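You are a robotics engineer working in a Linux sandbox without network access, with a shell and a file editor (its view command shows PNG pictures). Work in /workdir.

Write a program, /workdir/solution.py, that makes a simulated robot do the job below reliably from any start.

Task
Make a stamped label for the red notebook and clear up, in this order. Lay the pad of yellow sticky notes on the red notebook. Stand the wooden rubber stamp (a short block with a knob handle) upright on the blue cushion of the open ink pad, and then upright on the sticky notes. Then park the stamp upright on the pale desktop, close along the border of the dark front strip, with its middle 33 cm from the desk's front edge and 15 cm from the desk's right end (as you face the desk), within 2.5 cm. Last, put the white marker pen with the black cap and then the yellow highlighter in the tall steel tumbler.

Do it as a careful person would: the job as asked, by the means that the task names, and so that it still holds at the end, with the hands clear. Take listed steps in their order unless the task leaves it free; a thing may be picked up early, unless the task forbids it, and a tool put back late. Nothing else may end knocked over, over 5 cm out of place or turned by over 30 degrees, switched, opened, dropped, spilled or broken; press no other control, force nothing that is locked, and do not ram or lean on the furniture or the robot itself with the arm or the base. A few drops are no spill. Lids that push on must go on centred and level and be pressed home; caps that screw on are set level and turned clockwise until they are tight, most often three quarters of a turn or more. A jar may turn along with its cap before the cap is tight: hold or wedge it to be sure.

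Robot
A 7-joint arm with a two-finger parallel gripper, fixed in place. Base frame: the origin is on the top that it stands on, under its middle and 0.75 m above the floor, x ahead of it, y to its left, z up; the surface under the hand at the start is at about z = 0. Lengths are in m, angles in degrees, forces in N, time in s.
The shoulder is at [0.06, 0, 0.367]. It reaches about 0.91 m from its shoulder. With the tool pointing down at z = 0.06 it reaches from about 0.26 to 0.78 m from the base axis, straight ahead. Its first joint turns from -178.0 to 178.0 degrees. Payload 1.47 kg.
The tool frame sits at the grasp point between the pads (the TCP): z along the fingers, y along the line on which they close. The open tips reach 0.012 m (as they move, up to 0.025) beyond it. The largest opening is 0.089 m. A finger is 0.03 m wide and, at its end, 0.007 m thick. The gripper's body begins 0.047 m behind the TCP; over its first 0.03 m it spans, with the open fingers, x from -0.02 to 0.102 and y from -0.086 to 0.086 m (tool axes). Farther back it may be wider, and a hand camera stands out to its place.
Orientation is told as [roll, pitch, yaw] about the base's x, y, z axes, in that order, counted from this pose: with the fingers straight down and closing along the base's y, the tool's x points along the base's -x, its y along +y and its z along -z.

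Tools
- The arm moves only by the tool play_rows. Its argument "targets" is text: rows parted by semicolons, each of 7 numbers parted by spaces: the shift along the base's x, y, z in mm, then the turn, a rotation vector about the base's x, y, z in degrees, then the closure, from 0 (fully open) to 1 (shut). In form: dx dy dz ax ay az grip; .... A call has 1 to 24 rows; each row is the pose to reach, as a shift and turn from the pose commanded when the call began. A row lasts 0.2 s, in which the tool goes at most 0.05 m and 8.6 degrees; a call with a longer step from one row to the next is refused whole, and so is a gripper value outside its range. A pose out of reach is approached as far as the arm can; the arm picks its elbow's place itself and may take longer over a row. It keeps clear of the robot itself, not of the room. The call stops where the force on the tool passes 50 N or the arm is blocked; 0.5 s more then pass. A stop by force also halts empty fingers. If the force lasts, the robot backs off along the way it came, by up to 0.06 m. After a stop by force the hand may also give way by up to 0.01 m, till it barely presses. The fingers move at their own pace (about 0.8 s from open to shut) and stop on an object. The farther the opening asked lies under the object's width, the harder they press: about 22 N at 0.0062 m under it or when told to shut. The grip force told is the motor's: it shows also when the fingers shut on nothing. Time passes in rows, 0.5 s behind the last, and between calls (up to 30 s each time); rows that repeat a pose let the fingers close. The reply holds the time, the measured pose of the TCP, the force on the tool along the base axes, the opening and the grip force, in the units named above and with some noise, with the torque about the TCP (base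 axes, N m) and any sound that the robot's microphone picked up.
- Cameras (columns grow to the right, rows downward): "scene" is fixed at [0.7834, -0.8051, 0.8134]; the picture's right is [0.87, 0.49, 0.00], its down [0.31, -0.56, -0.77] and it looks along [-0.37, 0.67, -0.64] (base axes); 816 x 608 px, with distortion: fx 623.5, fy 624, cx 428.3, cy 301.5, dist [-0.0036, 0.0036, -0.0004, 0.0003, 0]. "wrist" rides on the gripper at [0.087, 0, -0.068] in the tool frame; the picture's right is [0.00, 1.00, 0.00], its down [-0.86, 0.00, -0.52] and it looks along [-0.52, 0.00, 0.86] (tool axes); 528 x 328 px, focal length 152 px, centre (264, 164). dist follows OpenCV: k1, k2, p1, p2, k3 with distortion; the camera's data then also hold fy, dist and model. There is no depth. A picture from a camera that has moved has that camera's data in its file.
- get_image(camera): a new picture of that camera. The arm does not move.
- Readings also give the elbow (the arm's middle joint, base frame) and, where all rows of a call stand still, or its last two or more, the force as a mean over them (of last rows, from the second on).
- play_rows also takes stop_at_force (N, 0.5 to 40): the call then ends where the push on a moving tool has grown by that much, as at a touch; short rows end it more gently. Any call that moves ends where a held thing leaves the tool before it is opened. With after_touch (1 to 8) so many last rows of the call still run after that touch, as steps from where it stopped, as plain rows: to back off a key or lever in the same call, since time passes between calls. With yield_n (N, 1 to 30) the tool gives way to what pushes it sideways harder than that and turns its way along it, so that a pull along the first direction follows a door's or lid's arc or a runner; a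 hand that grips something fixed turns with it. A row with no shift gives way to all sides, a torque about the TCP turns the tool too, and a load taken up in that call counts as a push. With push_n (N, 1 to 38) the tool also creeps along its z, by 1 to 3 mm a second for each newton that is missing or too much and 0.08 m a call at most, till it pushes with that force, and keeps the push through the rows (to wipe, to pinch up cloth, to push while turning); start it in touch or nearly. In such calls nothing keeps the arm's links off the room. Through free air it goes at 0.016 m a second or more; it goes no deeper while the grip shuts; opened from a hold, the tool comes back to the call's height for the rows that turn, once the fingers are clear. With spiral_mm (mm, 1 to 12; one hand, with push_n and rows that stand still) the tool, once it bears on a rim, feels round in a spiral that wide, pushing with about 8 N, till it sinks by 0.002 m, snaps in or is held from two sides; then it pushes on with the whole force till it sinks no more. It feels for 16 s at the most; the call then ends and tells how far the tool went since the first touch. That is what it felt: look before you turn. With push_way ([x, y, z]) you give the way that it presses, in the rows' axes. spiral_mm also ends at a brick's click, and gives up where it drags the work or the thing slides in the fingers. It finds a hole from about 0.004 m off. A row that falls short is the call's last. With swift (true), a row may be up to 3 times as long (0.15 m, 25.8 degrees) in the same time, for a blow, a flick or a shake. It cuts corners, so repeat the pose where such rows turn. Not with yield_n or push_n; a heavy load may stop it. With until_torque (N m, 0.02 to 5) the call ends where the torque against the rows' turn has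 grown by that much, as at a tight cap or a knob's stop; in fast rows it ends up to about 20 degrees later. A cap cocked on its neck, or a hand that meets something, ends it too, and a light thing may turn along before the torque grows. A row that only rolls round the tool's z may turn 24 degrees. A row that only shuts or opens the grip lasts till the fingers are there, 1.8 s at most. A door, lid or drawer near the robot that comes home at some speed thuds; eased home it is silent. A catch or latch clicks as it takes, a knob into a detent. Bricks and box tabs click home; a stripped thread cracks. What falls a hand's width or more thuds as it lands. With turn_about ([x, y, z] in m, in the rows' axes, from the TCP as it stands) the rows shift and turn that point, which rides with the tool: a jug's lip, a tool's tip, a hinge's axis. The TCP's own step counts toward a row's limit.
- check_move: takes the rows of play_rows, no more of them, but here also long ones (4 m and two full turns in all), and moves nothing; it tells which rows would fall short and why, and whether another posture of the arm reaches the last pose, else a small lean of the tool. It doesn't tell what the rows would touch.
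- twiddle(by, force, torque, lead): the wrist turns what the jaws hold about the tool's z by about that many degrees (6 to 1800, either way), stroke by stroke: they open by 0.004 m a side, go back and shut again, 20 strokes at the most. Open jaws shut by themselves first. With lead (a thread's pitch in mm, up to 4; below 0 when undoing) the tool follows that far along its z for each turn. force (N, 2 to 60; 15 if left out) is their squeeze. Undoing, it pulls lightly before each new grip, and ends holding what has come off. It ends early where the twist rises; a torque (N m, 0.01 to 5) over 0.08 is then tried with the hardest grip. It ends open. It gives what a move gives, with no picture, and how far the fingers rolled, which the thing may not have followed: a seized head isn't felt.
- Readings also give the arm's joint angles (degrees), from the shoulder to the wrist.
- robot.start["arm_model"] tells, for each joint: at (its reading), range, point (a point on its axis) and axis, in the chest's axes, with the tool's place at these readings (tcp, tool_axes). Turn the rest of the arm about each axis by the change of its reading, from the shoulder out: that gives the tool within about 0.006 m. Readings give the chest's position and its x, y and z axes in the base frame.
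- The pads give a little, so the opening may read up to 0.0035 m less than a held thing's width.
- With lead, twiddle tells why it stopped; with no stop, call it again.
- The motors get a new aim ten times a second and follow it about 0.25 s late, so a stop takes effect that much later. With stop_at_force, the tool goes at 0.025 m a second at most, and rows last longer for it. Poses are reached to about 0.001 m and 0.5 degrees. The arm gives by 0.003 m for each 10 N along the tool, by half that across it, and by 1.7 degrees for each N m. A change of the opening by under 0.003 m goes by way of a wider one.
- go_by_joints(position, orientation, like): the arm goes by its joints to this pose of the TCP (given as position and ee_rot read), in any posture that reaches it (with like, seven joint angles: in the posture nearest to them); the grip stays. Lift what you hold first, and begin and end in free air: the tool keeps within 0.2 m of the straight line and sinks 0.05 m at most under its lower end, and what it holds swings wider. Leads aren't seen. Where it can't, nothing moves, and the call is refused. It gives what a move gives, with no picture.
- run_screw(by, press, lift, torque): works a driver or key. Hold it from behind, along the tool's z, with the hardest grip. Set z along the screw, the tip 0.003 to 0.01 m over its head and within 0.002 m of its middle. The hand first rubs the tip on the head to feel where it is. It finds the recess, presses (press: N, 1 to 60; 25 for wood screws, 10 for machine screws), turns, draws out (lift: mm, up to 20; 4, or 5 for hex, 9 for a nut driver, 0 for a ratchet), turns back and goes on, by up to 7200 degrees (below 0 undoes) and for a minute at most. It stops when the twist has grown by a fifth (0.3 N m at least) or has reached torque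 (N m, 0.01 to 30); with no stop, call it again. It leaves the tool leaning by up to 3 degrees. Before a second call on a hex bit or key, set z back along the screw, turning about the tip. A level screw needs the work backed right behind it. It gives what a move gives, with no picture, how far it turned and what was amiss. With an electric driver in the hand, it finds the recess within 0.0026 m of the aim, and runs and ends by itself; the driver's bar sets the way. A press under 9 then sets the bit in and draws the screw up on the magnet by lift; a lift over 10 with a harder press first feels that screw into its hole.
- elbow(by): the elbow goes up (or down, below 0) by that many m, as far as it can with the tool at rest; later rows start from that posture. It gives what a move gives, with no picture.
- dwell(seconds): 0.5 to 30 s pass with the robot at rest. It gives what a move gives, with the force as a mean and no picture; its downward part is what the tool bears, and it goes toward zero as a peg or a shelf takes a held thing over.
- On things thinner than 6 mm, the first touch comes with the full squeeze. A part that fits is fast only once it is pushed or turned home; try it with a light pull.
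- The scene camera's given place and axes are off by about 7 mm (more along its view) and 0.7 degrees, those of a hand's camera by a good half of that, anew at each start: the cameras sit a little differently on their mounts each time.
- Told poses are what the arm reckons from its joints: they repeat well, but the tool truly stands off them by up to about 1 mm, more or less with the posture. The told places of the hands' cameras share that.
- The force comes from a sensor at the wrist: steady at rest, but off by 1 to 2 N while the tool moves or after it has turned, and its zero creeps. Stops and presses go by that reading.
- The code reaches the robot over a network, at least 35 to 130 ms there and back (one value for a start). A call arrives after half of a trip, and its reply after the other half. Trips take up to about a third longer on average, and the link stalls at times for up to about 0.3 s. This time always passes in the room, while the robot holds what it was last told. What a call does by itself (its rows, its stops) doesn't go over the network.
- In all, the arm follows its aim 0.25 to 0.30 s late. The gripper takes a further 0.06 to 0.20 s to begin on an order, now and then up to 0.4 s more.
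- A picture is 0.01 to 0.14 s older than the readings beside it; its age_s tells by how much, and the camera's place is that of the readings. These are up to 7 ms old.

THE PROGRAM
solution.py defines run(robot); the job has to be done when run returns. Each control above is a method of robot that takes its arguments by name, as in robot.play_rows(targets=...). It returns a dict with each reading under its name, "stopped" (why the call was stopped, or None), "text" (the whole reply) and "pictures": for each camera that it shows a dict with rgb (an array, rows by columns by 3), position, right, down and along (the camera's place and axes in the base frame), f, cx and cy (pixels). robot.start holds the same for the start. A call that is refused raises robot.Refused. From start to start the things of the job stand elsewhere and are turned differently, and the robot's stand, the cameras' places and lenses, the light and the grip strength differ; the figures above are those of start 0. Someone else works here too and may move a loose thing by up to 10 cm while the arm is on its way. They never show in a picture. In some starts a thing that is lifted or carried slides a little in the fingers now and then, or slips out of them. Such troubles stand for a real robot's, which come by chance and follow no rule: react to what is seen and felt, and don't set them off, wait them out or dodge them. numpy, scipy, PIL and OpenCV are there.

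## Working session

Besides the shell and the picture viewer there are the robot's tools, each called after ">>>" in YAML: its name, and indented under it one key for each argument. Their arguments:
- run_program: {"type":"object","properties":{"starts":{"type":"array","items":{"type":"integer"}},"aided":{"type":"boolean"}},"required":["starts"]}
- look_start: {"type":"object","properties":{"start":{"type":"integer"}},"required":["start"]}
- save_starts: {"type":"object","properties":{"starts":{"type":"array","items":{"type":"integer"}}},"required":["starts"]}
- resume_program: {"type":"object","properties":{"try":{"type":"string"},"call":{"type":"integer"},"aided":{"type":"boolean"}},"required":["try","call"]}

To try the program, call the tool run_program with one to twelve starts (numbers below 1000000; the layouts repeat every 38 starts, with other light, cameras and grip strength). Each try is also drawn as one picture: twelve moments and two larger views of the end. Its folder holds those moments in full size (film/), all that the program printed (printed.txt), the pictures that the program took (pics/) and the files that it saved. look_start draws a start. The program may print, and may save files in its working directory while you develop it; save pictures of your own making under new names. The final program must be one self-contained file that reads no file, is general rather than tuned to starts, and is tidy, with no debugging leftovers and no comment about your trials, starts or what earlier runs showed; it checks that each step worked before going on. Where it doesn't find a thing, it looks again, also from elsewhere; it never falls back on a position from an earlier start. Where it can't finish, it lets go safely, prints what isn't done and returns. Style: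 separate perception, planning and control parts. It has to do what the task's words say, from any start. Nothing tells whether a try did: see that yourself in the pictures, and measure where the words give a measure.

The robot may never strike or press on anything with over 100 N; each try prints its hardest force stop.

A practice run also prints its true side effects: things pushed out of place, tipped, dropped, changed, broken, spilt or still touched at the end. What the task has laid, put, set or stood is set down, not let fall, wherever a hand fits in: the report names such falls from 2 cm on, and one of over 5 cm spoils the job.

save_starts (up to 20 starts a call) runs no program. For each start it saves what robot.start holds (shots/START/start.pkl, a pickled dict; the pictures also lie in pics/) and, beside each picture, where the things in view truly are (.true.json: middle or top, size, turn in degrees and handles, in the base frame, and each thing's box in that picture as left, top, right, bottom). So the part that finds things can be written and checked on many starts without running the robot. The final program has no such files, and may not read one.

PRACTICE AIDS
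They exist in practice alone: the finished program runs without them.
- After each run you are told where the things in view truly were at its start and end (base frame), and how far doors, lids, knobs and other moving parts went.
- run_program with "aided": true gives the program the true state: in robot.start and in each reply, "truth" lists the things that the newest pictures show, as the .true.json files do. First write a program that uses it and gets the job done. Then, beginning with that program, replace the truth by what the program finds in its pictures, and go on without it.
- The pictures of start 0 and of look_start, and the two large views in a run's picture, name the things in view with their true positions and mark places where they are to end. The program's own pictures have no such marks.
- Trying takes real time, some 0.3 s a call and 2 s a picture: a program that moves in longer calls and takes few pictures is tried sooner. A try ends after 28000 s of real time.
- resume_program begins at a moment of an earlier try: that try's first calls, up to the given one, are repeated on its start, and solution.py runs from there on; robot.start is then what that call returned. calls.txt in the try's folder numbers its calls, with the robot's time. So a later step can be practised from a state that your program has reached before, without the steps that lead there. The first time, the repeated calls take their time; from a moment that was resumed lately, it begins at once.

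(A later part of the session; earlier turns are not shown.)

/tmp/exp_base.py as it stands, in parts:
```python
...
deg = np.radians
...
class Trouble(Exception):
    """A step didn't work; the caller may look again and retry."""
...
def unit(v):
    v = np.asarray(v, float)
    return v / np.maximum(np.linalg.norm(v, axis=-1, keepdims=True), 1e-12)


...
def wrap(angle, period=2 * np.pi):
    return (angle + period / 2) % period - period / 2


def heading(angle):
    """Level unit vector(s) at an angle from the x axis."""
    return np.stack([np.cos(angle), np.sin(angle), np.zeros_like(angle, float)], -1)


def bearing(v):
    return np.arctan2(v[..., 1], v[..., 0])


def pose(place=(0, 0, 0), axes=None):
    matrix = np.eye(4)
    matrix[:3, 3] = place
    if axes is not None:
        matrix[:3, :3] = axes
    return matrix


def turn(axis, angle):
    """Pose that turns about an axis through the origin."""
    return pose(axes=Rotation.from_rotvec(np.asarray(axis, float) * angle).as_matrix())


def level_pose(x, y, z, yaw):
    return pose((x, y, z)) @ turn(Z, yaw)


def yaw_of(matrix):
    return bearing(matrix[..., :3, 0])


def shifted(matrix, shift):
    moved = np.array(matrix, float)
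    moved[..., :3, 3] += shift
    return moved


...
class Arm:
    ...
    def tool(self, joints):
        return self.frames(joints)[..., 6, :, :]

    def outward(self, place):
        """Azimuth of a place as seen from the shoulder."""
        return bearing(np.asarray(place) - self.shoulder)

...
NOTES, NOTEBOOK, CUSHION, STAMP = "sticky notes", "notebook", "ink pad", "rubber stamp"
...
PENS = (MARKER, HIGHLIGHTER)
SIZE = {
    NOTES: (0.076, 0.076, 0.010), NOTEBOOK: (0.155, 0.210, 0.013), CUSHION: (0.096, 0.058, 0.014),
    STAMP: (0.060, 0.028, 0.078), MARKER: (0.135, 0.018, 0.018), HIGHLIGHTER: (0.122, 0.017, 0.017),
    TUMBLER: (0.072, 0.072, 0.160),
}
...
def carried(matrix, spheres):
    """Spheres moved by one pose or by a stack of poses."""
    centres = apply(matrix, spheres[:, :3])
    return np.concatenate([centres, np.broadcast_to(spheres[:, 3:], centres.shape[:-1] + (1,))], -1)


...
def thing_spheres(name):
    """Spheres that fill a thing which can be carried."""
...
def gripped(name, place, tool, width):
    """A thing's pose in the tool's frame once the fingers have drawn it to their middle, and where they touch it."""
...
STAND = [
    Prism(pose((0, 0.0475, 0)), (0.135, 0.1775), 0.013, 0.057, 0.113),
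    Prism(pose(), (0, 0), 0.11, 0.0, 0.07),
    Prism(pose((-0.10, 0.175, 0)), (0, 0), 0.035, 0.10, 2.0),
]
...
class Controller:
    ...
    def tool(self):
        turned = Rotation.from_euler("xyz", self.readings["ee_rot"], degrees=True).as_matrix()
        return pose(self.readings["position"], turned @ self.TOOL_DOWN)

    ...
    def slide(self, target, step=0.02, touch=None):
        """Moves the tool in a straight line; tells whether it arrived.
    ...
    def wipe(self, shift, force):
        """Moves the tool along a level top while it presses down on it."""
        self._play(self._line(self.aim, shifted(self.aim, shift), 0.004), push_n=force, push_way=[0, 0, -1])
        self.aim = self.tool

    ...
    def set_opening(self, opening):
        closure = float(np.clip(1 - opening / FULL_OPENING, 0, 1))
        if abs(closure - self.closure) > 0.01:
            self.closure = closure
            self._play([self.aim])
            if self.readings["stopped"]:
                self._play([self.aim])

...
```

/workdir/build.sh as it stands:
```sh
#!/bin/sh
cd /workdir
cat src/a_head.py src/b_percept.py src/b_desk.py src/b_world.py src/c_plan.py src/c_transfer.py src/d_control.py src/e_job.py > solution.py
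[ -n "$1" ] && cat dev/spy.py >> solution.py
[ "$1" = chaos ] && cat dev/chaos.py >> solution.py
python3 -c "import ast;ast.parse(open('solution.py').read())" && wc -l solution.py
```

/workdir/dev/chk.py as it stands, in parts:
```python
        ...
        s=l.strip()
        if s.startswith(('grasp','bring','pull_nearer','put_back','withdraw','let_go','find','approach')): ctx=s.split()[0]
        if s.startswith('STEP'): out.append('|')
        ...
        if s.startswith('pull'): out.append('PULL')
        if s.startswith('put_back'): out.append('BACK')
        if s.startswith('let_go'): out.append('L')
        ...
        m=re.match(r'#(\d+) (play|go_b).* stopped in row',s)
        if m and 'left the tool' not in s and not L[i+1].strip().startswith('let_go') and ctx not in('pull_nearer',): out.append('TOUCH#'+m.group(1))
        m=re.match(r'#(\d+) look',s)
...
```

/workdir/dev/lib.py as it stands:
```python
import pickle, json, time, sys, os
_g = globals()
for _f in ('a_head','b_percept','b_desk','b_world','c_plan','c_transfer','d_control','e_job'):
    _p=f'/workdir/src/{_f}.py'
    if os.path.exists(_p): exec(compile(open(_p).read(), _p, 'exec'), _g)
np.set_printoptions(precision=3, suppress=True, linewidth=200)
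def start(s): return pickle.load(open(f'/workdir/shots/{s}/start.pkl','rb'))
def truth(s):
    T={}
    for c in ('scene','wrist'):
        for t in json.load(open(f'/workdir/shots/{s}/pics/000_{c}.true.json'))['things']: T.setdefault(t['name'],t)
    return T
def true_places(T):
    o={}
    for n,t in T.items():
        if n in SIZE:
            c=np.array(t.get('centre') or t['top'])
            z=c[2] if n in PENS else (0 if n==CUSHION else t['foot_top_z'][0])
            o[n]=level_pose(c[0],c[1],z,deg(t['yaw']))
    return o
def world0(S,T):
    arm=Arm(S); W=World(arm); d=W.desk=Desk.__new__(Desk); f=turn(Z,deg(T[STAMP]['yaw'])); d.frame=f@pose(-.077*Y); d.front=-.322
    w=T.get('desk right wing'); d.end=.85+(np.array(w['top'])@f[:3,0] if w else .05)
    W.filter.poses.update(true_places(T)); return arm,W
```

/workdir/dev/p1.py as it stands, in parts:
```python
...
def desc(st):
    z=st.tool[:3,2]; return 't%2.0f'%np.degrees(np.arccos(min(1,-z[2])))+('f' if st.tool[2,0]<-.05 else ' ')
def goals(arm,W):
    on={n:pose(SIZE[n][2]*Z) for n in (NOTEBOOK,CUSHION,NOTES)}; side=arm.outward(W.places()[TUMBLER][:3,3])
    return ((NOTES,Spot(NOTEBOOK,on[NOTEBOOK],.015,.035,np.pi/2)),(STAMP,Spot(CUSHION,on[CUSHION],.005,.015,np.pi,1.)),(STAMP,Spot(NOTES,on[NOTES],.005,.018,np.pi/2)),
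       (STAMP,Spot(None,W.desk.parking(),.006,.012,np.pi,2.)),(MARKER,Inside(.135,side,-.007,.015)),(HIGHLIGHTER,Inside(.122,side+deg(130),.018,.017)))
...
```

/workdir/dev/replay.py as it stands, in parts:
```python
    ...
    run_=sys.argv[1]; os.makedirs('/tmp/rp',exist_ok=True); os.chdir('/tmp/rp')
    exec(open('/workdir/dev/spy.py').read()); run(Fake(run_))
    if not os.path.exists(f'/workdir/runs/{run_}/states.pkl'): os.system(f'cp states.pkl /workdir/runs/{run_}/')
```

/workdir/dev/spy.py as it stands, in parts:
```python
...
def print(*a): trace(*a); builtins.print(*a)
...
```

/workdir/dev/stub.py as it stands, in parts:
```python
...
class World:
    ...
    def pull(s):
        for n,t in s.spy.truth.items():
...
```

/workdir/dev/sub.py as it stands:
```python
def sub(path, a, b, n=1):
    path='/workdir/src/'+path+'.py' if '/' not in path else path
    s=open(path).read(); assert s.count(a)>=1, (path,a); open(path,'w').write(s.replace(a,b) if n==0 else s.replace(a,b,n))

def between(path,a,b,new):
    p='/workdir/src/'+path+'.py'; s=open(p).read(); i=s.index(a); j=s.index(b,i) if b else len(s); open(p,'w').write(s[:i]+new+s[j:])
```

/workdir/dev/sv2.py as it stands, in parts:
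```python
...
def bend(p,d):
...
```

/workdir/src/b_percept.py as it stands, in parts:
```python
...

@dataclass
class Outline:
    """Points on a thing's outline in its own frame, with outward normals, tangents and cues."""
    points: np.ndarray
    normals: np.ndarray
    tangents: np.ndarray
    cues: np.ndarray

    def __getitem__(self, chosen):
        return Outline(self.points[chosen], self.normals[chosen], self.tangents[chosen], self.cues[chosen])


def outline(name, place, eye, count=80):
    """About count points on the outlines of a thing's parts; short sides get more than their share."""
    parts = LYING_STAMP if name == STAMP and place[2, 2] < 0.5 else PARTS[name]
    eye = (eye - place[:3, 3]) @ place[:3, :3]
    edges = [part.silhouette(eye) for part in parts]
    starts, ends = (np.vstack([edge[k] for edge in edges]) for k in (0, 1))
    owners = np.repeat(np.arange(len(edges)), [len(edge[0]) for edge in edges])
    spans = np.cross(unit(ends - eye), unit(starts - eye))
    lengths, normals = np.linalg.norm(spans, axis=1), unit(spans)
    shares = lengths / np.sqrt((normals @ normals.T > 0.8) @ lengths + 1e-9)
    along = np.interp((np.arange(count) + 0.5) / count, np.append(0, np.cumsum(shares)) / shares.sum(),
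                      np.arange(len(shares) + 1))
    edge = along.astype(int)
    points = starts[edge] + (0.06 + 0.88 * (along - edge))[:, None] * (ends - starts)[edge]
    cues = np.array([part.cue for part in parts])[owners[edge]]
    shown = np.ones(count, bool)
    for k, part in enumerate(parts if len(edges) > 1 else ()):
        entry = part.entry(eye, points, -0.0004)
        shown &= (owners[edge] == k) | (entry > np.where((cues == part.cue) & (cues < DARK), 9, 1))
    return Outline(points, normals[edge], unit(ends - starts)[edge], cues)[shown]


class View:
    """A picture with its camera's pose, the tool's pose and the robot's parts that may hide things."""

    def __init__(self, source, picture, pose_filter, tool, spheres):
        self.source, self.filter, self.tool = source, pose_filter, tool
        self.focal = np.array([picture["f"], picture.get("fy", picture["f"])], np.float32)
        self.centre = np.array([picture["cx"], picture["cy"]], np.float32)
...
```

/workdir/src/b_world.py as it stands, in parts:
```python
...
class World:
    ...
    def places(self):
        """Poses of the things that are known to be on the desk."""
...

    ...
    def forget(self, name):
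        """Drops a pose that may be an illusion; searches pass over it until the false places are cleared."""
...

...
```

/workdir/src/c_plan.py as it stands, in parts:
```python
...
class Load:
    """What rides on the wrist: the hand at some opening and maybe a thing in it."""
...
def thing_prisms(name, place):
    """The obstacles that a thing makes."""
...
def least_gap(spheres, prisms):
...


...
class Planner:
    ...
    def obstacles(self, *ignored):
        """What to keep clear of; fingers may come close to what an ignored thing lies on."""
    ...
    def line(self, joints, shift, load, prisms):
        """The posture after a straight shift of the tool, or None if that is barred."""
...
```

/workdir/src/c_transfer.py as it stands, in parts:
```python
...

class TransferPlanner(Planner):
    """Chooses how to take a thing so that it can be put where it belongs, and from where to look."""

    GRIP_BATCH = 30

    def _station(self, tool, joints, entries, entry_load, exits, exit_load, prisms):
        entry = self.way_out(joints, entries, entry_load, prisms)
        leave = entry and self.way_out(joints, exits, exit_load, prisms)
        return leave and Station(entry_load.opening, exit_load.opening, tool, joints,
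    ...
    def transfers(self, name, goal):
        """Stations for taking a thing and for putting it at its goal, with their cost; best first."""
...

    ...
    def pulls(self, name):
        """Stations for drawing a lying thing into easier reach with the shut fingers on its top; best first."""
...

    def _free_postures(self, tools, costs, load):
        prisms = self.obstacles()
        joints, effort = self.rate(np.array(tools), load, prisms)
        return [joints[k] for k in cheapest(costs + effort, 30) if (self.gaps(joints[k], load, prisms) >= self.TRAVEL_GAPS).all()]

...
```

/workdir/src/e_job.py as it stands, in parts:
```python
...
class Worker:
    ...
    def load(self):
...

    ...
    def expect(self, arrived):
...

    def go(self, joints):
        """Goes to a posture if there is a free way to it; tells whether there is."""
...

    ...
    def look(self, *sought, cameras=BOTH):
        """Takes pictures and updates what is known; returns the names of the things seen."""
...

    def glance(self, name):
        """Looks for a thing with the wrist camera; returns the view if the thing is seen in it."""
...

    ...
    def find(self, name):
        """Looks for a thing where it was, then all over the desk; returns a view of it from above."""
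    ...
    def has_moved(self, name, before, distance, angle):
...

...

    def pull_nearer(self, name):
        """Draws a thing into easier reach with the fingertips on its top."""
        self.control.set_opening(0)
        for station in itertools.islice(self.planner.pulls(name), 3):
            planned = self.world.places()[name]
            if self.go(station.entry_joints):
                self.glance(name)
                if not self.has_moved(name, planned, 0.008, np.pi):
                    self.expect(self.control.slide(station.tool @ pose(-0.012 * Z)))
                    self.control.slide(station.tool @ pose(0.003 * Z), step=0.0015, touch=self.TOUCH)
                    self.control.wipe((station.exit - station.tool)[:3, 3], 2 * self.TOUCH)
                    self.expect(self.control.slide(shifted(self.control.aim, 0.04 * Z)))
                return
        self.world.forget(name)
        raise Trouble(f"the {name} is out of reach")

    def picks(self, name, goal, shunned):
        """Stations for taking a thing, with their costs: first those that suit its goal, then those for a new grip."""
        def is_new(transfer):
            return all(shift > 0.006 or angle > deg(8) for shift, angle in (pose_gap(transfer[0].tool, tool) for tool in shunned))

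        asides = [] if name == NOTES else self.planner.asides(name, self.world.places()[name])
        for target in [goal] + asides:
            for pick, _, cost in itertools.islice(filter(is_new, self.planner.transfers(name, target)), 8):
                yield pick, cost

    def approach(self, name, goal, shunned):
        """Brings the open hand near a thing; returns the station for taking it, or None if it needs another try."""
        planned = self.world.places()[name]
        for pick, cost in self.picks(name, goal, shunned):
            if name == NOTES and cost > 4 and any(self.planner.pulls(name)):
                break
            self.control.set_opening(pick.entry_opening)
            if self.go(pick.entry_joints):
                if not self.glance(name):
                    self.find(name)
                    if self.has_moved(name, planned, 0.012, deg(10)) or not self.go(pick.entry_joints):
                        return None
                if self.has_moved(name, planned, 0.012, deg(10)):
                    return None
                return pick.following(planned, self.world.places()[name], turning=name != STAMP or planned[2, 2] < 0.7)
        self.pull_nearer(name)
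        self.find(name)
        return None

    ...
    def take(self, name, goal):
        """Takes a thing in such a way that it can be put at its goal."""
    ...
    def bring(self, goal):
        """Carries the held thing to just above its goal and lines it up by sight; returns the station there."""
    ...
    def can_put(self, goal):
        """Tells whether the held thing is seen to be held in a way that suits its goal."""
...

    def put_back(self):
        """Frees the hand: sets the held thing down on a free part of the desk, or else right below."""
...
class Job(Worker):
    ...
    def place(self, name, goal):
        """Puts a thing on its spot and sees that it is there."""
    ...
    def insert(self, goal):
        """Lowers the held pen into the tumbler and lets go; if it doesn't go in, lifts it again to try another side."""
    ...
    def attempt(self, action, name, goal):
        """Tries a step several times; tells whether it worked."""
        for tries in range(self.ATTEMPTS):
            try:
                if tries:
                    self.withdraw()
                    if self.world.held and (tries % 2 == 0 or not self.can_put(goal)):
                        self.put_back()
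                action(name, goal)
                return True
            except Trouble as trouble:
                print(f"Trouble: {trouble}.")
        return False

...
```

View /workdir/shots/9/pics/000_scene.png

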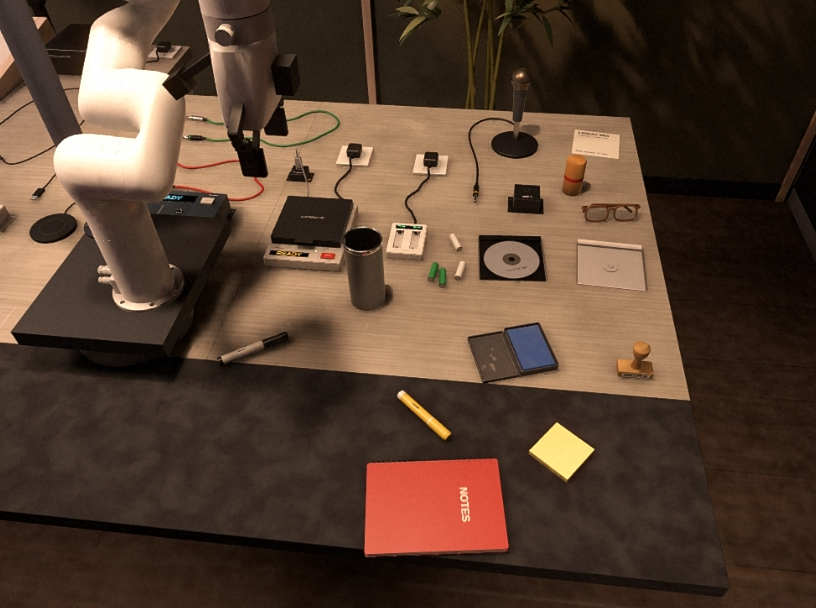

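```bash
cd /workdir/dev; export OMP_NUM_THREADS=1 OPENBLAS_NUM_THREADS=1; python3 - <<'EOF'
from sub import *
sub('c_transfer','''class TransferPlanner(Planner):''','''@dataclass
class Beside:
    """Goal for a pen that serves as a rake: level, beside a far thing (base) and slanting round behind it."""
    base: str
    outward: float

    support = None
    STROKE = 0.09

    def _sideways(self, along, angle):
        """A direction turned from the pen's by an angle, towards the side on which the thing stands."""
        return heading(bearing(along) + np.copysign(angle, wrap(bearing(along) - self.outward)))

    def stroke(self, tool, place):
        """The shift with which a pen at a place draws the thing nearer."""
        along = np.sign((place - tool)[:3, 3] @ place[:3, 0]) * place[:3, 0]
        return self.STROKE * self._sideways(along, deg(110))

    def poses(self, places, load):
        length, width, _ = SIZE[load.name]
        spheres, poses, costs = carried(places[self.base], thing_spheres(self.base)), [], []
        others = [prism for name, place in places.items() if name not in (load.name, self.base)
                  for prism in thing_prisms(name, place)]
        free_end = -np.sign(np.linalg.inv(load.in_hand)[0, 3])
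        for slant in deg(np.outer((1, -1), np.arange(12, 50, 4))).ravel():
            along = heading(self.outward + slant)
            push = self._sideways(along, np.pi / 2)
            first = spheres[np.argmin(spheres[:, :3] @ push - spheres[:, 3])]
            middle = first[:3] - (first[3] + width / 2 + 0.004) * push - (length / 2 - 0.012) * along
            poses.append(level_pose(*middle[:2], width / 2 + 0.003, bearing(free_end * along)))
            track = carried(np.array([pose(part * self.STROKE * push) for part in (0.5, 1)]), spheres)
            costs.append(-10 * abs(slant) if least_gap(track, STAND + others).min() > 0.005 else np.inf)
        return np.array(poses), np.array(costs)

    def approaches(self, place):
        inward = -heading(self.outward)
        return [0.04 * Z, 0.025 * Z]


class TransferPlanner(Planner):''')
EOF
cat > /tmp/rk.py <<'EOF'
import sys; sys.path.insert(0,'/workdir/dev')
from p1 import *
S=start(9); T=truth(9); arm,W=world0(S,T); P=TransferPlanner(arm,W); p=W.filter.poses
p[NOTES]=p[NOTEBOOK]@pose(.013*Z)
g=Beside(STAMP,arm.outward(p[STAMP][:3,3]))
for pen in PENS:
    t=time.time()
    for k,(a,b,c) in zip(range(5),P.transfers(pen,g)):
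        ih=gripped(pen,p[pen],a.tool,a.exit_opening)[0]; pl=b.tool@ih; st=g.stroke(b.tool,pl); L=Load(a.exit_opening,pen,ih)
        print(pen,desc(a),desc(b),'%.1f'%c,'tcp',b.tool[:3,3],'pen yaw %.0f'%np.degrees(yaw_of(pl)),'bend %.0f'%np.degrees(arm.bend(b.joints)),'stroke',st,[P.line(b.joints,f*st,L,P.obstacles(pen,STAMP)) is not None for f in(1,.6,.3)])
    print('%.0fs'%(time.time()-t))
for x in np.arange(.95,.88,-.01):
    p[STAMP]=pose((x,0.03,0))@turn(Z,.3); r=next(P.transfers(STAMP,goals(arm,W)[1][1]),None); print('%.2f'%x,r and (desc(r[0]),desc(r[1]),round(r[2],1)))
EOF
python3 /tmp/rk.py
```

```text
marker pen t40  t40  3.1 tcp [ 0.884 -0.084  0.037] pen yaw -161 bend 16 stroke [-0.056  0.07   0.   ] [False, True, True]
marker pen t40  t40  3.3 tcp [ 0.88  -0.077  0.037] pen yaw -165 bend 22 stroke [-0.051  0.074  0.   ] [True, True, True]
marker pen t40f t40f 4.1 tcp [ 0.884 -0.084  0.037] pen yaw -161 bend 16 stroke [-0.056  0.07   0.   ] [False, True, True]
marker pen t40f t40f 4.3 tcp [ 0.88  -0.077  0.037] pen yaw -165 bend 22 stroke [-0.051  0.074  0.   ] [True, True, True]
marker pen t32  t32  5.2 tcp [ 0.876 -0.07   0.037] pen yaw -169 bend 13 stroke [-0.046  0.078  0.   ] [True, True, True]
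2s
highlighter t55  t55  1.4 tcp [ 0.886 -0.08   0.031] pen yaw 15 bend 15 stroke [-0.051  0.074  0.   ] [True, True, True]
highlighter t55  t55  1.4 tcp [0.889 0.039 0.031] pen yaw -17 bend 16 stroke [-0.055 -0.071  0.   ] [True, True, True]
highlighter t45  t45  1.6 tcp [0.89  0.031 0.033] pen yaw -13 bend 17 stroke [-0.05  -0.075  0.   ] [True, True, True]
highlighter t45  t45  1.7 tcp [ 0.888 -0.073  0.033] pen yaw 11 bend 17 stroke [-0.046  0.078  0.   ] [True, True, True]
highlighter t63  t63  2.1 tcp [ 0.886 -0.088  0.029] pen yaw 19 bend 10 stroke [-0.056  0.07   0.   ] [False, True, True]
1s
0.95 None
0.94 None
0.93 ('t58 ', 't58 ', np.float64(4.6))
0.92 ('t45 ', 't45 ', np.float64(2.8))
0.91 ('t45 ', 't45 ', np.float64(1.7))
0.90 ('t45 ', 't45 ', np.float64(1.1))
0.89 ('t45 ', 't45 ', np.float64(0.8))
```

```bash
cd /workdir/dev; export OMP_NUM_THREADS=1 OPENBLAS_NUM_THREADS=1; python3 - <<'EOF'
from sub import *
sub('c_transfer','''        inward = -heading(self.outward)
        return [0.04 * Z, 0.025 * Z]
''','''        return [0.04 * Z, 0.025 * Z]
''')
sub('c_transfer','''    def _free_postures(self''','''    def rakes(self, name):
        """The pens with which a thing beyond easy reach can be drawn nearer, each with its goal."""
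        places = self.world.places()
        goal = Beside(name, self.arm.outward(places[name][:3, 3]))
        is_far = name not in PENS and np.linalg.norm((places[name][:3, 3] - self.arm.shoulder)[:2]) > 0.845
        return ((pen, goal) for pen in PENS[::-1] if is_far and pen in places and any(self.transfers(pen, goal)))

    def stroke(self, station, load, goal):
        """As much of a rake's stroke from a station as is free."""
        shift, prisms = goal.stroke(station.tool, station.tool @ load.in_hand), self.obstacles(load.name, goal.base)
        return shift * next((part for part in (1, 0.7, 0.4) if self.line(station.joints, part * shift, load, prisms) is not None), 0)

    def _free_postures(self''')
between('e_job','    def pull_nearer(self, name):','    def picks(self','''    def pull(self, name, station):
        """Draws a thing along with the fingertips on its top, unless it proves to lie elsewhere."""
        control, planned = self.control, self.world.places()[name]
        self.glance(name)
        if not self.has_moved(name, planned, 0.008, np.pi):
            self.expect(control.slide(station.tool @ pose(-0.012 * Z)))
            control.slide(station.tool @ pose(0.003 * Z), step=0.0015, touch=self.TOUCH)
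            control.wipe((station.exit - station.tool)[:3, 3], 2 * self.TOUCH)
            self.expect(control.slide(shifted(control.aim, 0.04 * Z)))

    def rake(self, pen, goal):
        """Draws a far thing nearer with the side of a pen, and lays the pen aside."""
        control = self.control
        self.find(pen)
        self.take(pen, goal)
        station = self.bring(goal)
        stroke = self.planner.stroke(station, self.load, goal)
        self.world.handled.add(goal.base)
        self.expect(control.slide(station.tool, touch=2 * self.TOUCH))
        control.slide(shifted(station.tool, stroke), step=0.004, touch=2 * self.TOUCH)
        for shift in (0.005 * Z - 0.015 * unit(stroke), 0.04 * Z):
            self.expect(control.slide(shifted(control.aim, shift)))
        self.look(goal.base)
        self.put_back()

    def draw_nearer(self, name):
        """Draws a thing into easier reach, with the fingertips or else with a pen."""
        self.control.set_opening(0)
        for station in itertools.islice(self.planner.pulls(name), 3):
            if self.go(station.entry_joints):
                return self.pull(name, station)
        for pen, goal in self.planner.rakes(name):
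            return self.rake(pen, goal)
        self.world.forget(name)
        raise Trouble(f"the {name} is out of reach")

''')
sub('e_job','self.pull_nearer(name)','self.draw_nearer(name)')
sub('e_job','if self.world.held and (tries % 2 == 0 or not self.can_put(goal)):','if self.world.held and (self.world.held != name or tries % 2 == 0 or not self.can_put(goal)):')
sub('/workdir/dev/spy.py',"'pull_nearer',","'pull','rake',")
sub('/workdir/dev/chk.py',"'bring','pull_nearer',","'bring','pull','rake',")
sub('/workdir/dev/chk.py',"ctx not in('pull_nearer',)","ctx not in('pull','pull_nearer')")
sub('/workdir/dev/chk.py',"        if s.startswith('put_back')","        if s.startswith('rake'): out.append('RAKE')\n        if s.startswith('put_back')")
EOF
cd ..; ./build.sh dev
```

```text
2364 solution.py
```

>>> run_program:
  starts: [9,47,85]
  aided: true

```text
start 9: the program ran to its end; ended at 382 s after 230 calls; force stops 0; side effects: none; picture: runs/027_start9/film.png
truly, at the start (base frame, m): sticky notes middle [0.82, -0.206, 0.005], turned -128.0 degrees; notebook middle [0.622, -0.32, 0.007], turned -82.0 degrees; rubber stamp middle [0.957, -0.023, 0.039], turned 0.0 degrees; ink pad top [0.769, 0.009, 0.014], turned 109.0 degrees; desk right wing top [0.2, 0.02, 0.0], turned 0.0 degrees; marker pen middle [0.254, -0.047, 0.009], turned 35.0 degrees; steel tumbler middle [0.443, 0.112, 0.08], turned 32.0 degrees; highlighter middle [0.588, -0.161, 0.009], turned -41.0 degrees
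truly, at the end (base frame, m): sticky notes middle [0.622, -0.323, 0.018], turned 178.0 degrees; notebook middle [0.622, -0.32, 0.007], turned -82.0 degrees; rubber stamp middle [0.901, -0.059, 0.039], turned -180.0 degrees; ink pad top [0.77, 0.009, 0.014], turned 109.0 degrees; marker pen middle [0.444, 0.111, 0.072], turned -50.0 degrees; steel tumbler middle [0.443, 0.112, 0.08], turned 32.0 degrees; highlighter middle [0.428, 0.123, 0.065], turned 111.0 degrees
truly, parts that move: disc write button slides from 0 (shut) to 2 (open) mm: -0 at the start, -0 to -0 on the way, -0 at the end; right charger spring contact slides from 0 (shut) to 4 (open) mm: -0 at the start, -0 to -0 on the way, -0 at the end; disc writer lid turns from 0 (shut) to 100 (open) degrees: -0 at the start, -0 to -0 on the way, -0 at the end; left charger spring contact slides from 0 (shut) to 4 (open) mm: -0 at the start, -0 to -0 on the way, -0 at the end; black disc case lid turns from 0 (shut) to 170 (open) degrees: -0 at the start, -0 to -0 on the way, -0 at the end; white disc case lid turns from 0 (shut) to 170 (open) degrees: -0 at the start, -0 to -0 on the way, -0 at the end; copy button slides from 0 (shut) to 2 (open) mm: -0 at the start, -0 to -0 on the way, -0 at the end
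   MOVED highlighter [ 0.588 -0.161  0.009] -42.0 -> [ 0.588 -0.161  0.053] -42.0
   MOVED highlighter [ 0.588 -0.161  0.054] -42.0 -> [0.778 0.016 0.17 ] -22.0
   MOVED highlighter [0.778 0.016 0.17 ] -22.0 -> [0.944 0.024 0.05 ] -21.0
   MOVED highlighter [0.944 0.025 0.05 ] -21.0 -> [0.945 0.025 0.01 ] -21.0
   MOVED highlighter [0.945 0.025 0.01 ] -21.0 -> [ 0.902 -0.023  0.01 ] -21.0
   MOVED highlighter [ 0.902 -0.023  0.01 ] -21.0 -> [ 0.912 -0.012  0.015] -21.0
   MOVED highlighter [ 0.912 -0.012  0.015] -21.0 -> [ 0.912 -0.011  0.054] -21.0
   MOVED highlighter [ 0.912 -0.011  0.055] -21.0 -> [ 0.763 -0.012  0.274] -21.0
   MOVED highlighter [ 0.763 -0.012  0.274] -21.0 -> [ 0.523 -0.125  0.056] -120.0
   MOVED highlighter [ 0.523 -0.125  0.056] -120.0 -> [ 0.524 -0.125  0.018] -120.0
   MOVED highlighter [ 0.524 -0.125  0.018] -120.0 -> [ 0.524 -0.125  0.009] -120.0
   MOVED highlighter [ 0.524 -0.125  0.009] -118.0 -> [ 0.523 -0.126  0.054] -118.0
   MOVED highlighter [ 0.524 -0.126  0.054] -119.0 -> [ 0.772 -0.022  0.269] -27.0
   MOVED highlighter [ 0.772 -0.022  0.269] -27.0 -> [ 0.935 -0.022  0.049] -27.0
   MOVED highlighter [ 0.935 -0.021  0.05 ] -27.0 -> [ 0.935 -0.021  0.01 ] -28.0
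   MOVED highlighter [ 0.935 -0.021  0.01 ] -28.0 -> [ 0.868 -0.082  0.01 ] -28.0
   MOVED highlighter [ 0.868 -0.082  0.01 ] -28.0 -> [ 0.879 -0.072  0.016] -28.0
   MOVED highlighter [ 0.879 -0.072  0.016] -28.0 -> [ 0.879 -0.072  0.055] -28.0
   MOVED highlighter [ 0.879 -0.072  0.055] -28.0 -> [ 0.744 -0.063  0.274] -28.0
   MOVED highlighter [ 0.744 -0.063  0.274] -28.0 -> [ 0.524 -0.125  0.056] -120.0
   MOVED highlighter [ 0.524 -0.125  0.056] -120.0 -> [ 0.524 -0.126  0.019] -120.0
   MOVED highlighter [ 0.524 -0.126  0.019] -120.0 -> [ 0.524 -0.125  0.009] -120.0

start 47: the program ran to its end; ended at 413 s after 248 calls; force stops 0; side effects: none; picture: runs/027_start47/film.png
truly, at the start (base frame, m): sticky notes middle [0.82, -0.206, 0.005], turned -128.0 degrees; notebook middle [0.622, -0.32, 0.007], turned -82.0 degrees; rubber stamp middle [0.957, -0.023, 0.039], turned 0.0 degrees; ink pad top [0.769, 0.009, 0.014], turned 109.0 degrees; desk right wing top [0.2, 0.02, 0.0], turned 0.0 degrees; marker pen middle [0.254, -0.047, 0.009], turned 35.0 degrees; steel tumbler middle [0.443, 0.112, 0.08], turned 32.0 degrees; highlighter middle [0.588, -0.161, 0.009], turned -41.0 degrees; disc write button middle [0.344, 0.2, 0.032], slid to -0.0 (shut 0.0, open 0.002); disc writer lid middle [0.29, 0.293, 0.048], turned to -0.0 degrees (shut 0.0, open 100.0); disc writer middle [0.29, 0.286, 0.022], turned 0.0 degrees; left charger spring contact middle [0.482, 0.306, 0.02], slid to -0.0 (shut 0.0, open 0.004); rechargeable cell middle [0.567, 0.199, 0.007], turned -6.0 degrees; battery charger middle [0.5, 0.289, 0.012], turned 0.0 degrees; rechargeable cell middle [0.588, 0.184, 0.007], turned 5.0 degrees; right charger spring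 contact middle [0.518, 0.306, 0.02], slid to -0.0 (shut 0.0, open 0.004)
truly, at the end (base frame, m): sticky notes middle [0.625, -0.324, 0.018], turned -172.0 degrees; notebook middle [0.622, -0.32, 0.007], turned -82.0 degrees; rubber stamp middle [0.899, -0.057, 0.039], turned -179.0 degrees; ink pad top [0.769, 0.008, 0.014], turned 109.0 degrees; desk right wing top [0.2, 0.02, 0.0], turned 0.0 degrees; steel tumbler middle [0.443, 0.112, 0.08], turned 32.0 degrees
truly, parts that move: disc write button slides from 0 (shut) to 2 (open) mm: -0 at the start, -0 to -0 on the way, -0 at the end; disc writer lid turns from 0 (shut) to 100 (open) degrees: -0 at the start, -0 to -0 on the way, -0 at the end; left charger spring contact slides from 0 (shut) to 4 (open) mm: -0 at the start, -0 to -0 on the way, -0 at the end; right charger spring contact slides from 0 (shut) to 4 (open) mm: -0 at the start, -0 to -0 on the way, -0 at the end; black disc case lid turns from 0 (shut) to 170 (open) degrees: -0 at the start, -0 to -0 on the way, -0 at the end; white disc case lid turns from 0 (shut) to 170 (open) degrees: -0 at the start, -0 to -0 on the way, -0 at the end; copy button slides from 0 (shut) to 2 (open) mm: -0 at the start, -0 to -0 on the way, -0 at the end
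Trouble: the sticky notes slipped out of the fingers.
   MOVED highlighter [ 0.588 -0.161  0.009] -40.0 -> [ 0.588 -0.162  0.054] -40.0
   MOVED highlighter [ 0.588 -0.162  0.054] -40.0 -> [ 0.588 -0.162  0.104] -40.0
   MOVED highlighter [ 0.588 -0.162  0.104] -40.0 -> [ 0.672 -0.009  0.112] -9.0
   MOVED highlighter [ 0.672 -0.009  0.112] -9.0 -> [ 0.776 -0.055  0.266] 18.0
   MOVED highlighter [ 0.776 -0.055  0.266] 18.0 -> [ 0.94  -0.072  0.046] 18.0
   MOVED highlighter [ 0.94  -0.071  0.046] 18.0 -> [ 0.942 -0.071  0.05 ] 18.0
   MOVED highlighter [ 0.942 -0.071  0.05 ] 18.0 -> [ 0.941 -0.071  0.01 ] 18.0
   MOVED highlighter [ 0.941 -0.071  0.01 ] 18.0 -> [0.885 0.    0.009] 18.0
   MOVED highlighter [0.885 0.    0.009] 18.0 -> [ 0.895 -0.011  0.014] 18.0
   MOVED highlighter [ 0.895 -0.011  0.014] 18.0 -> [ 0.895 -0.011  0.054] 18.0
   MOVED highlighter [ 0.895 -0.011  0.054] 18.0 -> [ 0.895 -0.012  0.104] 18.0
   MOVED highlighter [ 0.895 -0.012  0.104] 18.0 -> [ 0.895 -0.013  0.276] 18.0
   MOVED highlighter [ 0.895 -0.013  0.276] 18.0 -> [ 0.524 -0.123  0.056] 70.0
   MOVED highlighter [ 0.524 -0.122  0.056] 70.0 -> [ 0.524 -0.123  0.017] 70.0
   MOVED highlighter [ 0.524 -0.123  0.017] 70.0 -> [ 0.524 -0.123  0.009] 70.0
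   MOVED highlighter [ 0.524 -0.123  0.009] 69.0 -> [ 0.523 -0.122  0.054] 69.0
   MOVED highlighter [ 0.524 -0.122  0.054] 69.0 -> [ 0.668 -0.05   0.128] 56.0
   MOVED highlighter [ 0.668 -0.05   0.128] 56.0 -> [0.769 0.002 0.169] 26.0
   MOVED highlighter [0.769 0.002 0.169] 26.0 -> [ 0.926 -0.003  0.049] 26.0
   MOVED highlighter [ 0.926 -0.002  0.049] 27.0 -> [ 0.926 -0.002  0.009] 27.0
   MOVED highlighter [ 0.926 -0.002  0.009] 27.0 -> [0.88  0.041 0.009] 27.0
   MOVED highlighter [0.88  0.041 0.009] 27.0 -> [0.891 0.03  0.014] 27.0
   MOVED highlighter [0.891 0.03  0.014] 27.0 -> [0.891 0.031 0.053] 26.0
   MOVED highlighter [0.891 0.031 0.053] 26.0 -> [0.891 0.031 0.273] 27.0
   MOVED highlighter [0.891 0.031 0.273] 27.0 -> [ 0.524 -0.122  0.056] 70.0
   MOVED highlighter [ 0.524 -0.123  0.055] 70.0 -> [ 0.524 -0.123  0.017] 70.0
   MOVED highlighter [ 0.524 -0.123  0.017] 70.0 -> [ 0.525 -0.123  0.009] 70.0
   MOVED steel tumbler [0.439 0.114 0.082] 32.0 -> [0.443 0.112 0.08 ] 32.0
   MOVED marker pen [0.439 0.113 0.073] 175.0 -> [0.443 0.112 0.072] -39.0

start 85: the program ran to its end; ended at 399 s after 232 calls; force stops 0; side effects: none; picture: runs/027_start85/film.png
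truly, at the start (base frame, m): sticky notes middle [0.82, -0.206, 0.005], turned -128.0 degrees; notebook middle [0.622, -0.32, 0.007], turned -82.0 degrees; rubber stamp middle [0.957, -0.023, 0.039], turned 0.0 degrees; ink pad top [0.769, 0.009, 0.014], turned 109.0 degrees; desk right wing top [0.2, 0.02, 0.0], turned 0.0 degrees; marker pen middle [0.254, -0.047, 0.009], turned 35.0 degrees; steel tumbler middle [0.443, 0.112, 0.08], turned 32.0 degrees; highlighter middle [0.588, -0.161, 0.009], turned -41.0 degrees; disc write button middle [0.344, 0.2, 0.032], slid to -0.0 (shut 0.0, open 0.002); disc writer lid middle [0.29, 0.293, 0.048], turned to -0.0 degrees (shut 0.0, open 100.0); disc writer middle [0.29, 0.286, 0.022], turned 0.0 degrees; battery charger middle [0.5, 0.289, 0.012], turned 0.0 degrees; right charger spring contact middle [0.518, 0.306, 0.02], slid to -0.0 (shut 0.0, open 0.004); rechargeable cell middle [0.567, 0.199, 0.007], turned -6.0 degrees
truly, at the end (base frame, m): sticky notes middle [0.625, -0.321, 0.018], turned 178.0 degrees; notebook middle [0.622, -0.32, 0.007], turned -82.0 degrees; rubber stamp middle [0.901, -0.058, 0.039], turned 1.0 degrees; ink pad top [0.769, 0.009, 0.014], turned 109.0 degrees; desk right wing top [0.2, 0.02, 0.0], turned 0.0 degrees; steel tumbler middle [0.443, 0.112, 0.08], turned 32.0 degrees
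truly, parts that move: disc write button slides from 0 (shut) to 2 (open) mm: -0 at the start, -0 to -0 on the way, -0 at the end; disc writer lid turns from 0 (shut) to 100 (open) degrees: -0 at the start, -0 to -0 on the way, -0 at the end; right charger spring contact slides from 0 (shut) to 4 (open) mm: -0 at the start, -0 to -0 on the way, -0 at the end; left charger spring contact slides from 0 (shut) to 4 (open) mm: -0 at the start, -0 to -0 on the way, -0 at the end; black disc case lid turns from 0 (shut) to 170 (open) degrees: -0 at the start, -0 to -0 on the way, -0 at the end; white disc case lid turns from 0 (shut) to 170 (open) degrees: -0 at the start, -0 to -0 on the way, -0 at the end
   MOVED highlighter [ 0.588 -0.161  0.009] -41.0 -> [ 0.588 -0.161  0.053] -41.0
   MOVED highlighter [ 0.588 -0.161  0.053] -41.0 -> [ 0.587 -0.161  0.104] -41.0
   MOVED highlighter [ 0.587 -0.161  0.104] -41.0 -> [ 0.674 -0.019  0.125] -12.0
   MOVED highlighter [ 0.674 -0.019  0.125] -12.0 -> [ 0.775 -0.052  0.269] 14.0
   MOVED highlighter [ 0.775 -0.052  0.269] 14.0 -> [ 0.94  -0.068  0.05 ] 14.0
   MOVED highlighter [ 0.94  -0.067  0.049] 14.0 -> [ 0.94  -0.067  0.01 ] 14.0
   MOVED highlighter [ 0.94  -0.067  0.01 ] 14.0 -> [0.889 0.007 0.01 ] 15.0
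   MOVED highlighter [0.889 0.007 0.01 ] 15.0 -> [ 0.897 -0.005  0.014] 15.0
   MOVED highlighter [ 0.897 -0.005  0.014] 15.0 -> [ 0.897 -0.005  0.054] 15.0
   MOVED highlighter [ 0.897 -0.006  0.054] 15.0 -> [ 0.755 -0.003  0.274] 14.0
   MOVED highlighter [ 0.755 -0.003  0.274] 14.0 -> [ 0.523 -0.125  0.056] 80.0
   MOVED highlighter [ 0.523 -0.125  0.056] 80.0 -> [ 0.523 -0.125  0.018] 80.0
   MOVED highlighter [ 0.523 -0.125  0.018] 80.0 -> [ 0.523 -0.125  0.009] 80.0
   MOVED highlighter [ 0.523 -0.125  0.009] 80.0 -> [ 0.523 -0.124  0.054] 80.0
   MOVED highlighter [ 0.523 -0.125  0.054] 80.0 -> [ 0.77  -0.086  0.07 ] 57.0
   MOVED highlighter [ 0.77  -0.086  0.07 ] 57.0 -> [ 0.928 -0.002  0.05 ] 27.0
   MOVED highlighter [0.928 0.    0.049] 27.0 -> [ 0.928 -0.001  0.009] 27.0
   MOVED highlighter [ 0.928 -0.001  0.009] 27.0 -> [0.863 0.061 0.009] 27.0
   MOVED highlighter [0.863 0.061 0.009] 27.0 -> [0.874 0.052 0.015] 27.0
   MOVED highlighter [0.874 0.052 0.015] 27.0 -> [0.874 0.051 0.053] 27.0
   MOVED highlighter [0.874 0.051 0.054] 27.0 -> [ 0.77  -0.043  0.098] 57.0
   MOVED highlighter [ 0.77  -0.043  0.098] 57.0 -> [ 0.523 -0.125  0.056] 80.0
   MOVED highlighter [ 0.523 -0.125  0.056] 80.0 -> [ 0.523 -0.125  0.018] 80.0
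   MOVED highlighter [ 0.523 -0.125  0.018] 80.0 -> [ 0.523 -0.124  0.009] 80.0
   MOVED marker pen [0.442 0.113 0.072] -39.0 -> [0.452 0.105 0.072] -37.0
```

```bash
cd /workdir && export OMP_NUM_THREADS=1 OPENBLAS_NUM_THREADS=1 && python3 dev/chk.py 027 | cut -c1-420; ls; wc -l src/*.py
```

```text
027_start47 | g slip g E#33:sti[-6,1,-2] L | RAKE g moved:highl moved:highl moved:highl moved:highl moved:highl moved:highl moved:highl moved:highl moved:highl moved:highl BACK moved:highl moved:highl moved:highl moved:highl moved:highl L RAKE g moved:highl moved:highl moved:highl moved:highl moved:highl moved:highl moved:highl moved:highl BACK moved:highl moved:highl moved:highl moved:highl L g L | g L | g L | g L 0
027_start85 | g L | RAKE g moved:highl moved:highl moved:highl moved:highl moved:highl moved:highl moved:highl moved:highl moved:highl BACK moved:highl moved:highl moved:highl moved:highl L RAKE g moved:highl moved:highl moved:highl moved:highl moved:highl moved:highl moved:highl BACK moved:highl moved:highl moved:highl moved:highl L g L | g L | g L | g g L 0.071 | 0.000 g u1 L 0.467 cpu 91 wall 747
027_start9 | g L | RAKE g moved:highl moved:highl moved:highl moved:highl moved:highl moved:highl moved:highl BACK moved:highl moved:highl moved:highl moved:highl L RAKE g moved:highl moved:highl moved:highl moved:highl moved:highl moved:highl moved:highl BACK moved:highl moved:highl moved:highl moved:highl L g L | g L | g L | g u1 L 0.225 | 0.000 g u1 L 0.107 cpu 89 wall 716
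build.sh
dev
old
pics
runs
shots
solution.py
src
start0
tr.sh
   347 src/a_head.py
    87 src/b_desk.py
   368 src/b_percept.py
   347 src/b_world.py
   262 src/c_plan.py
   361 src/c_transfer.py
   115 src/d_control.py
   407 src/e_job.py
  2294 total
```

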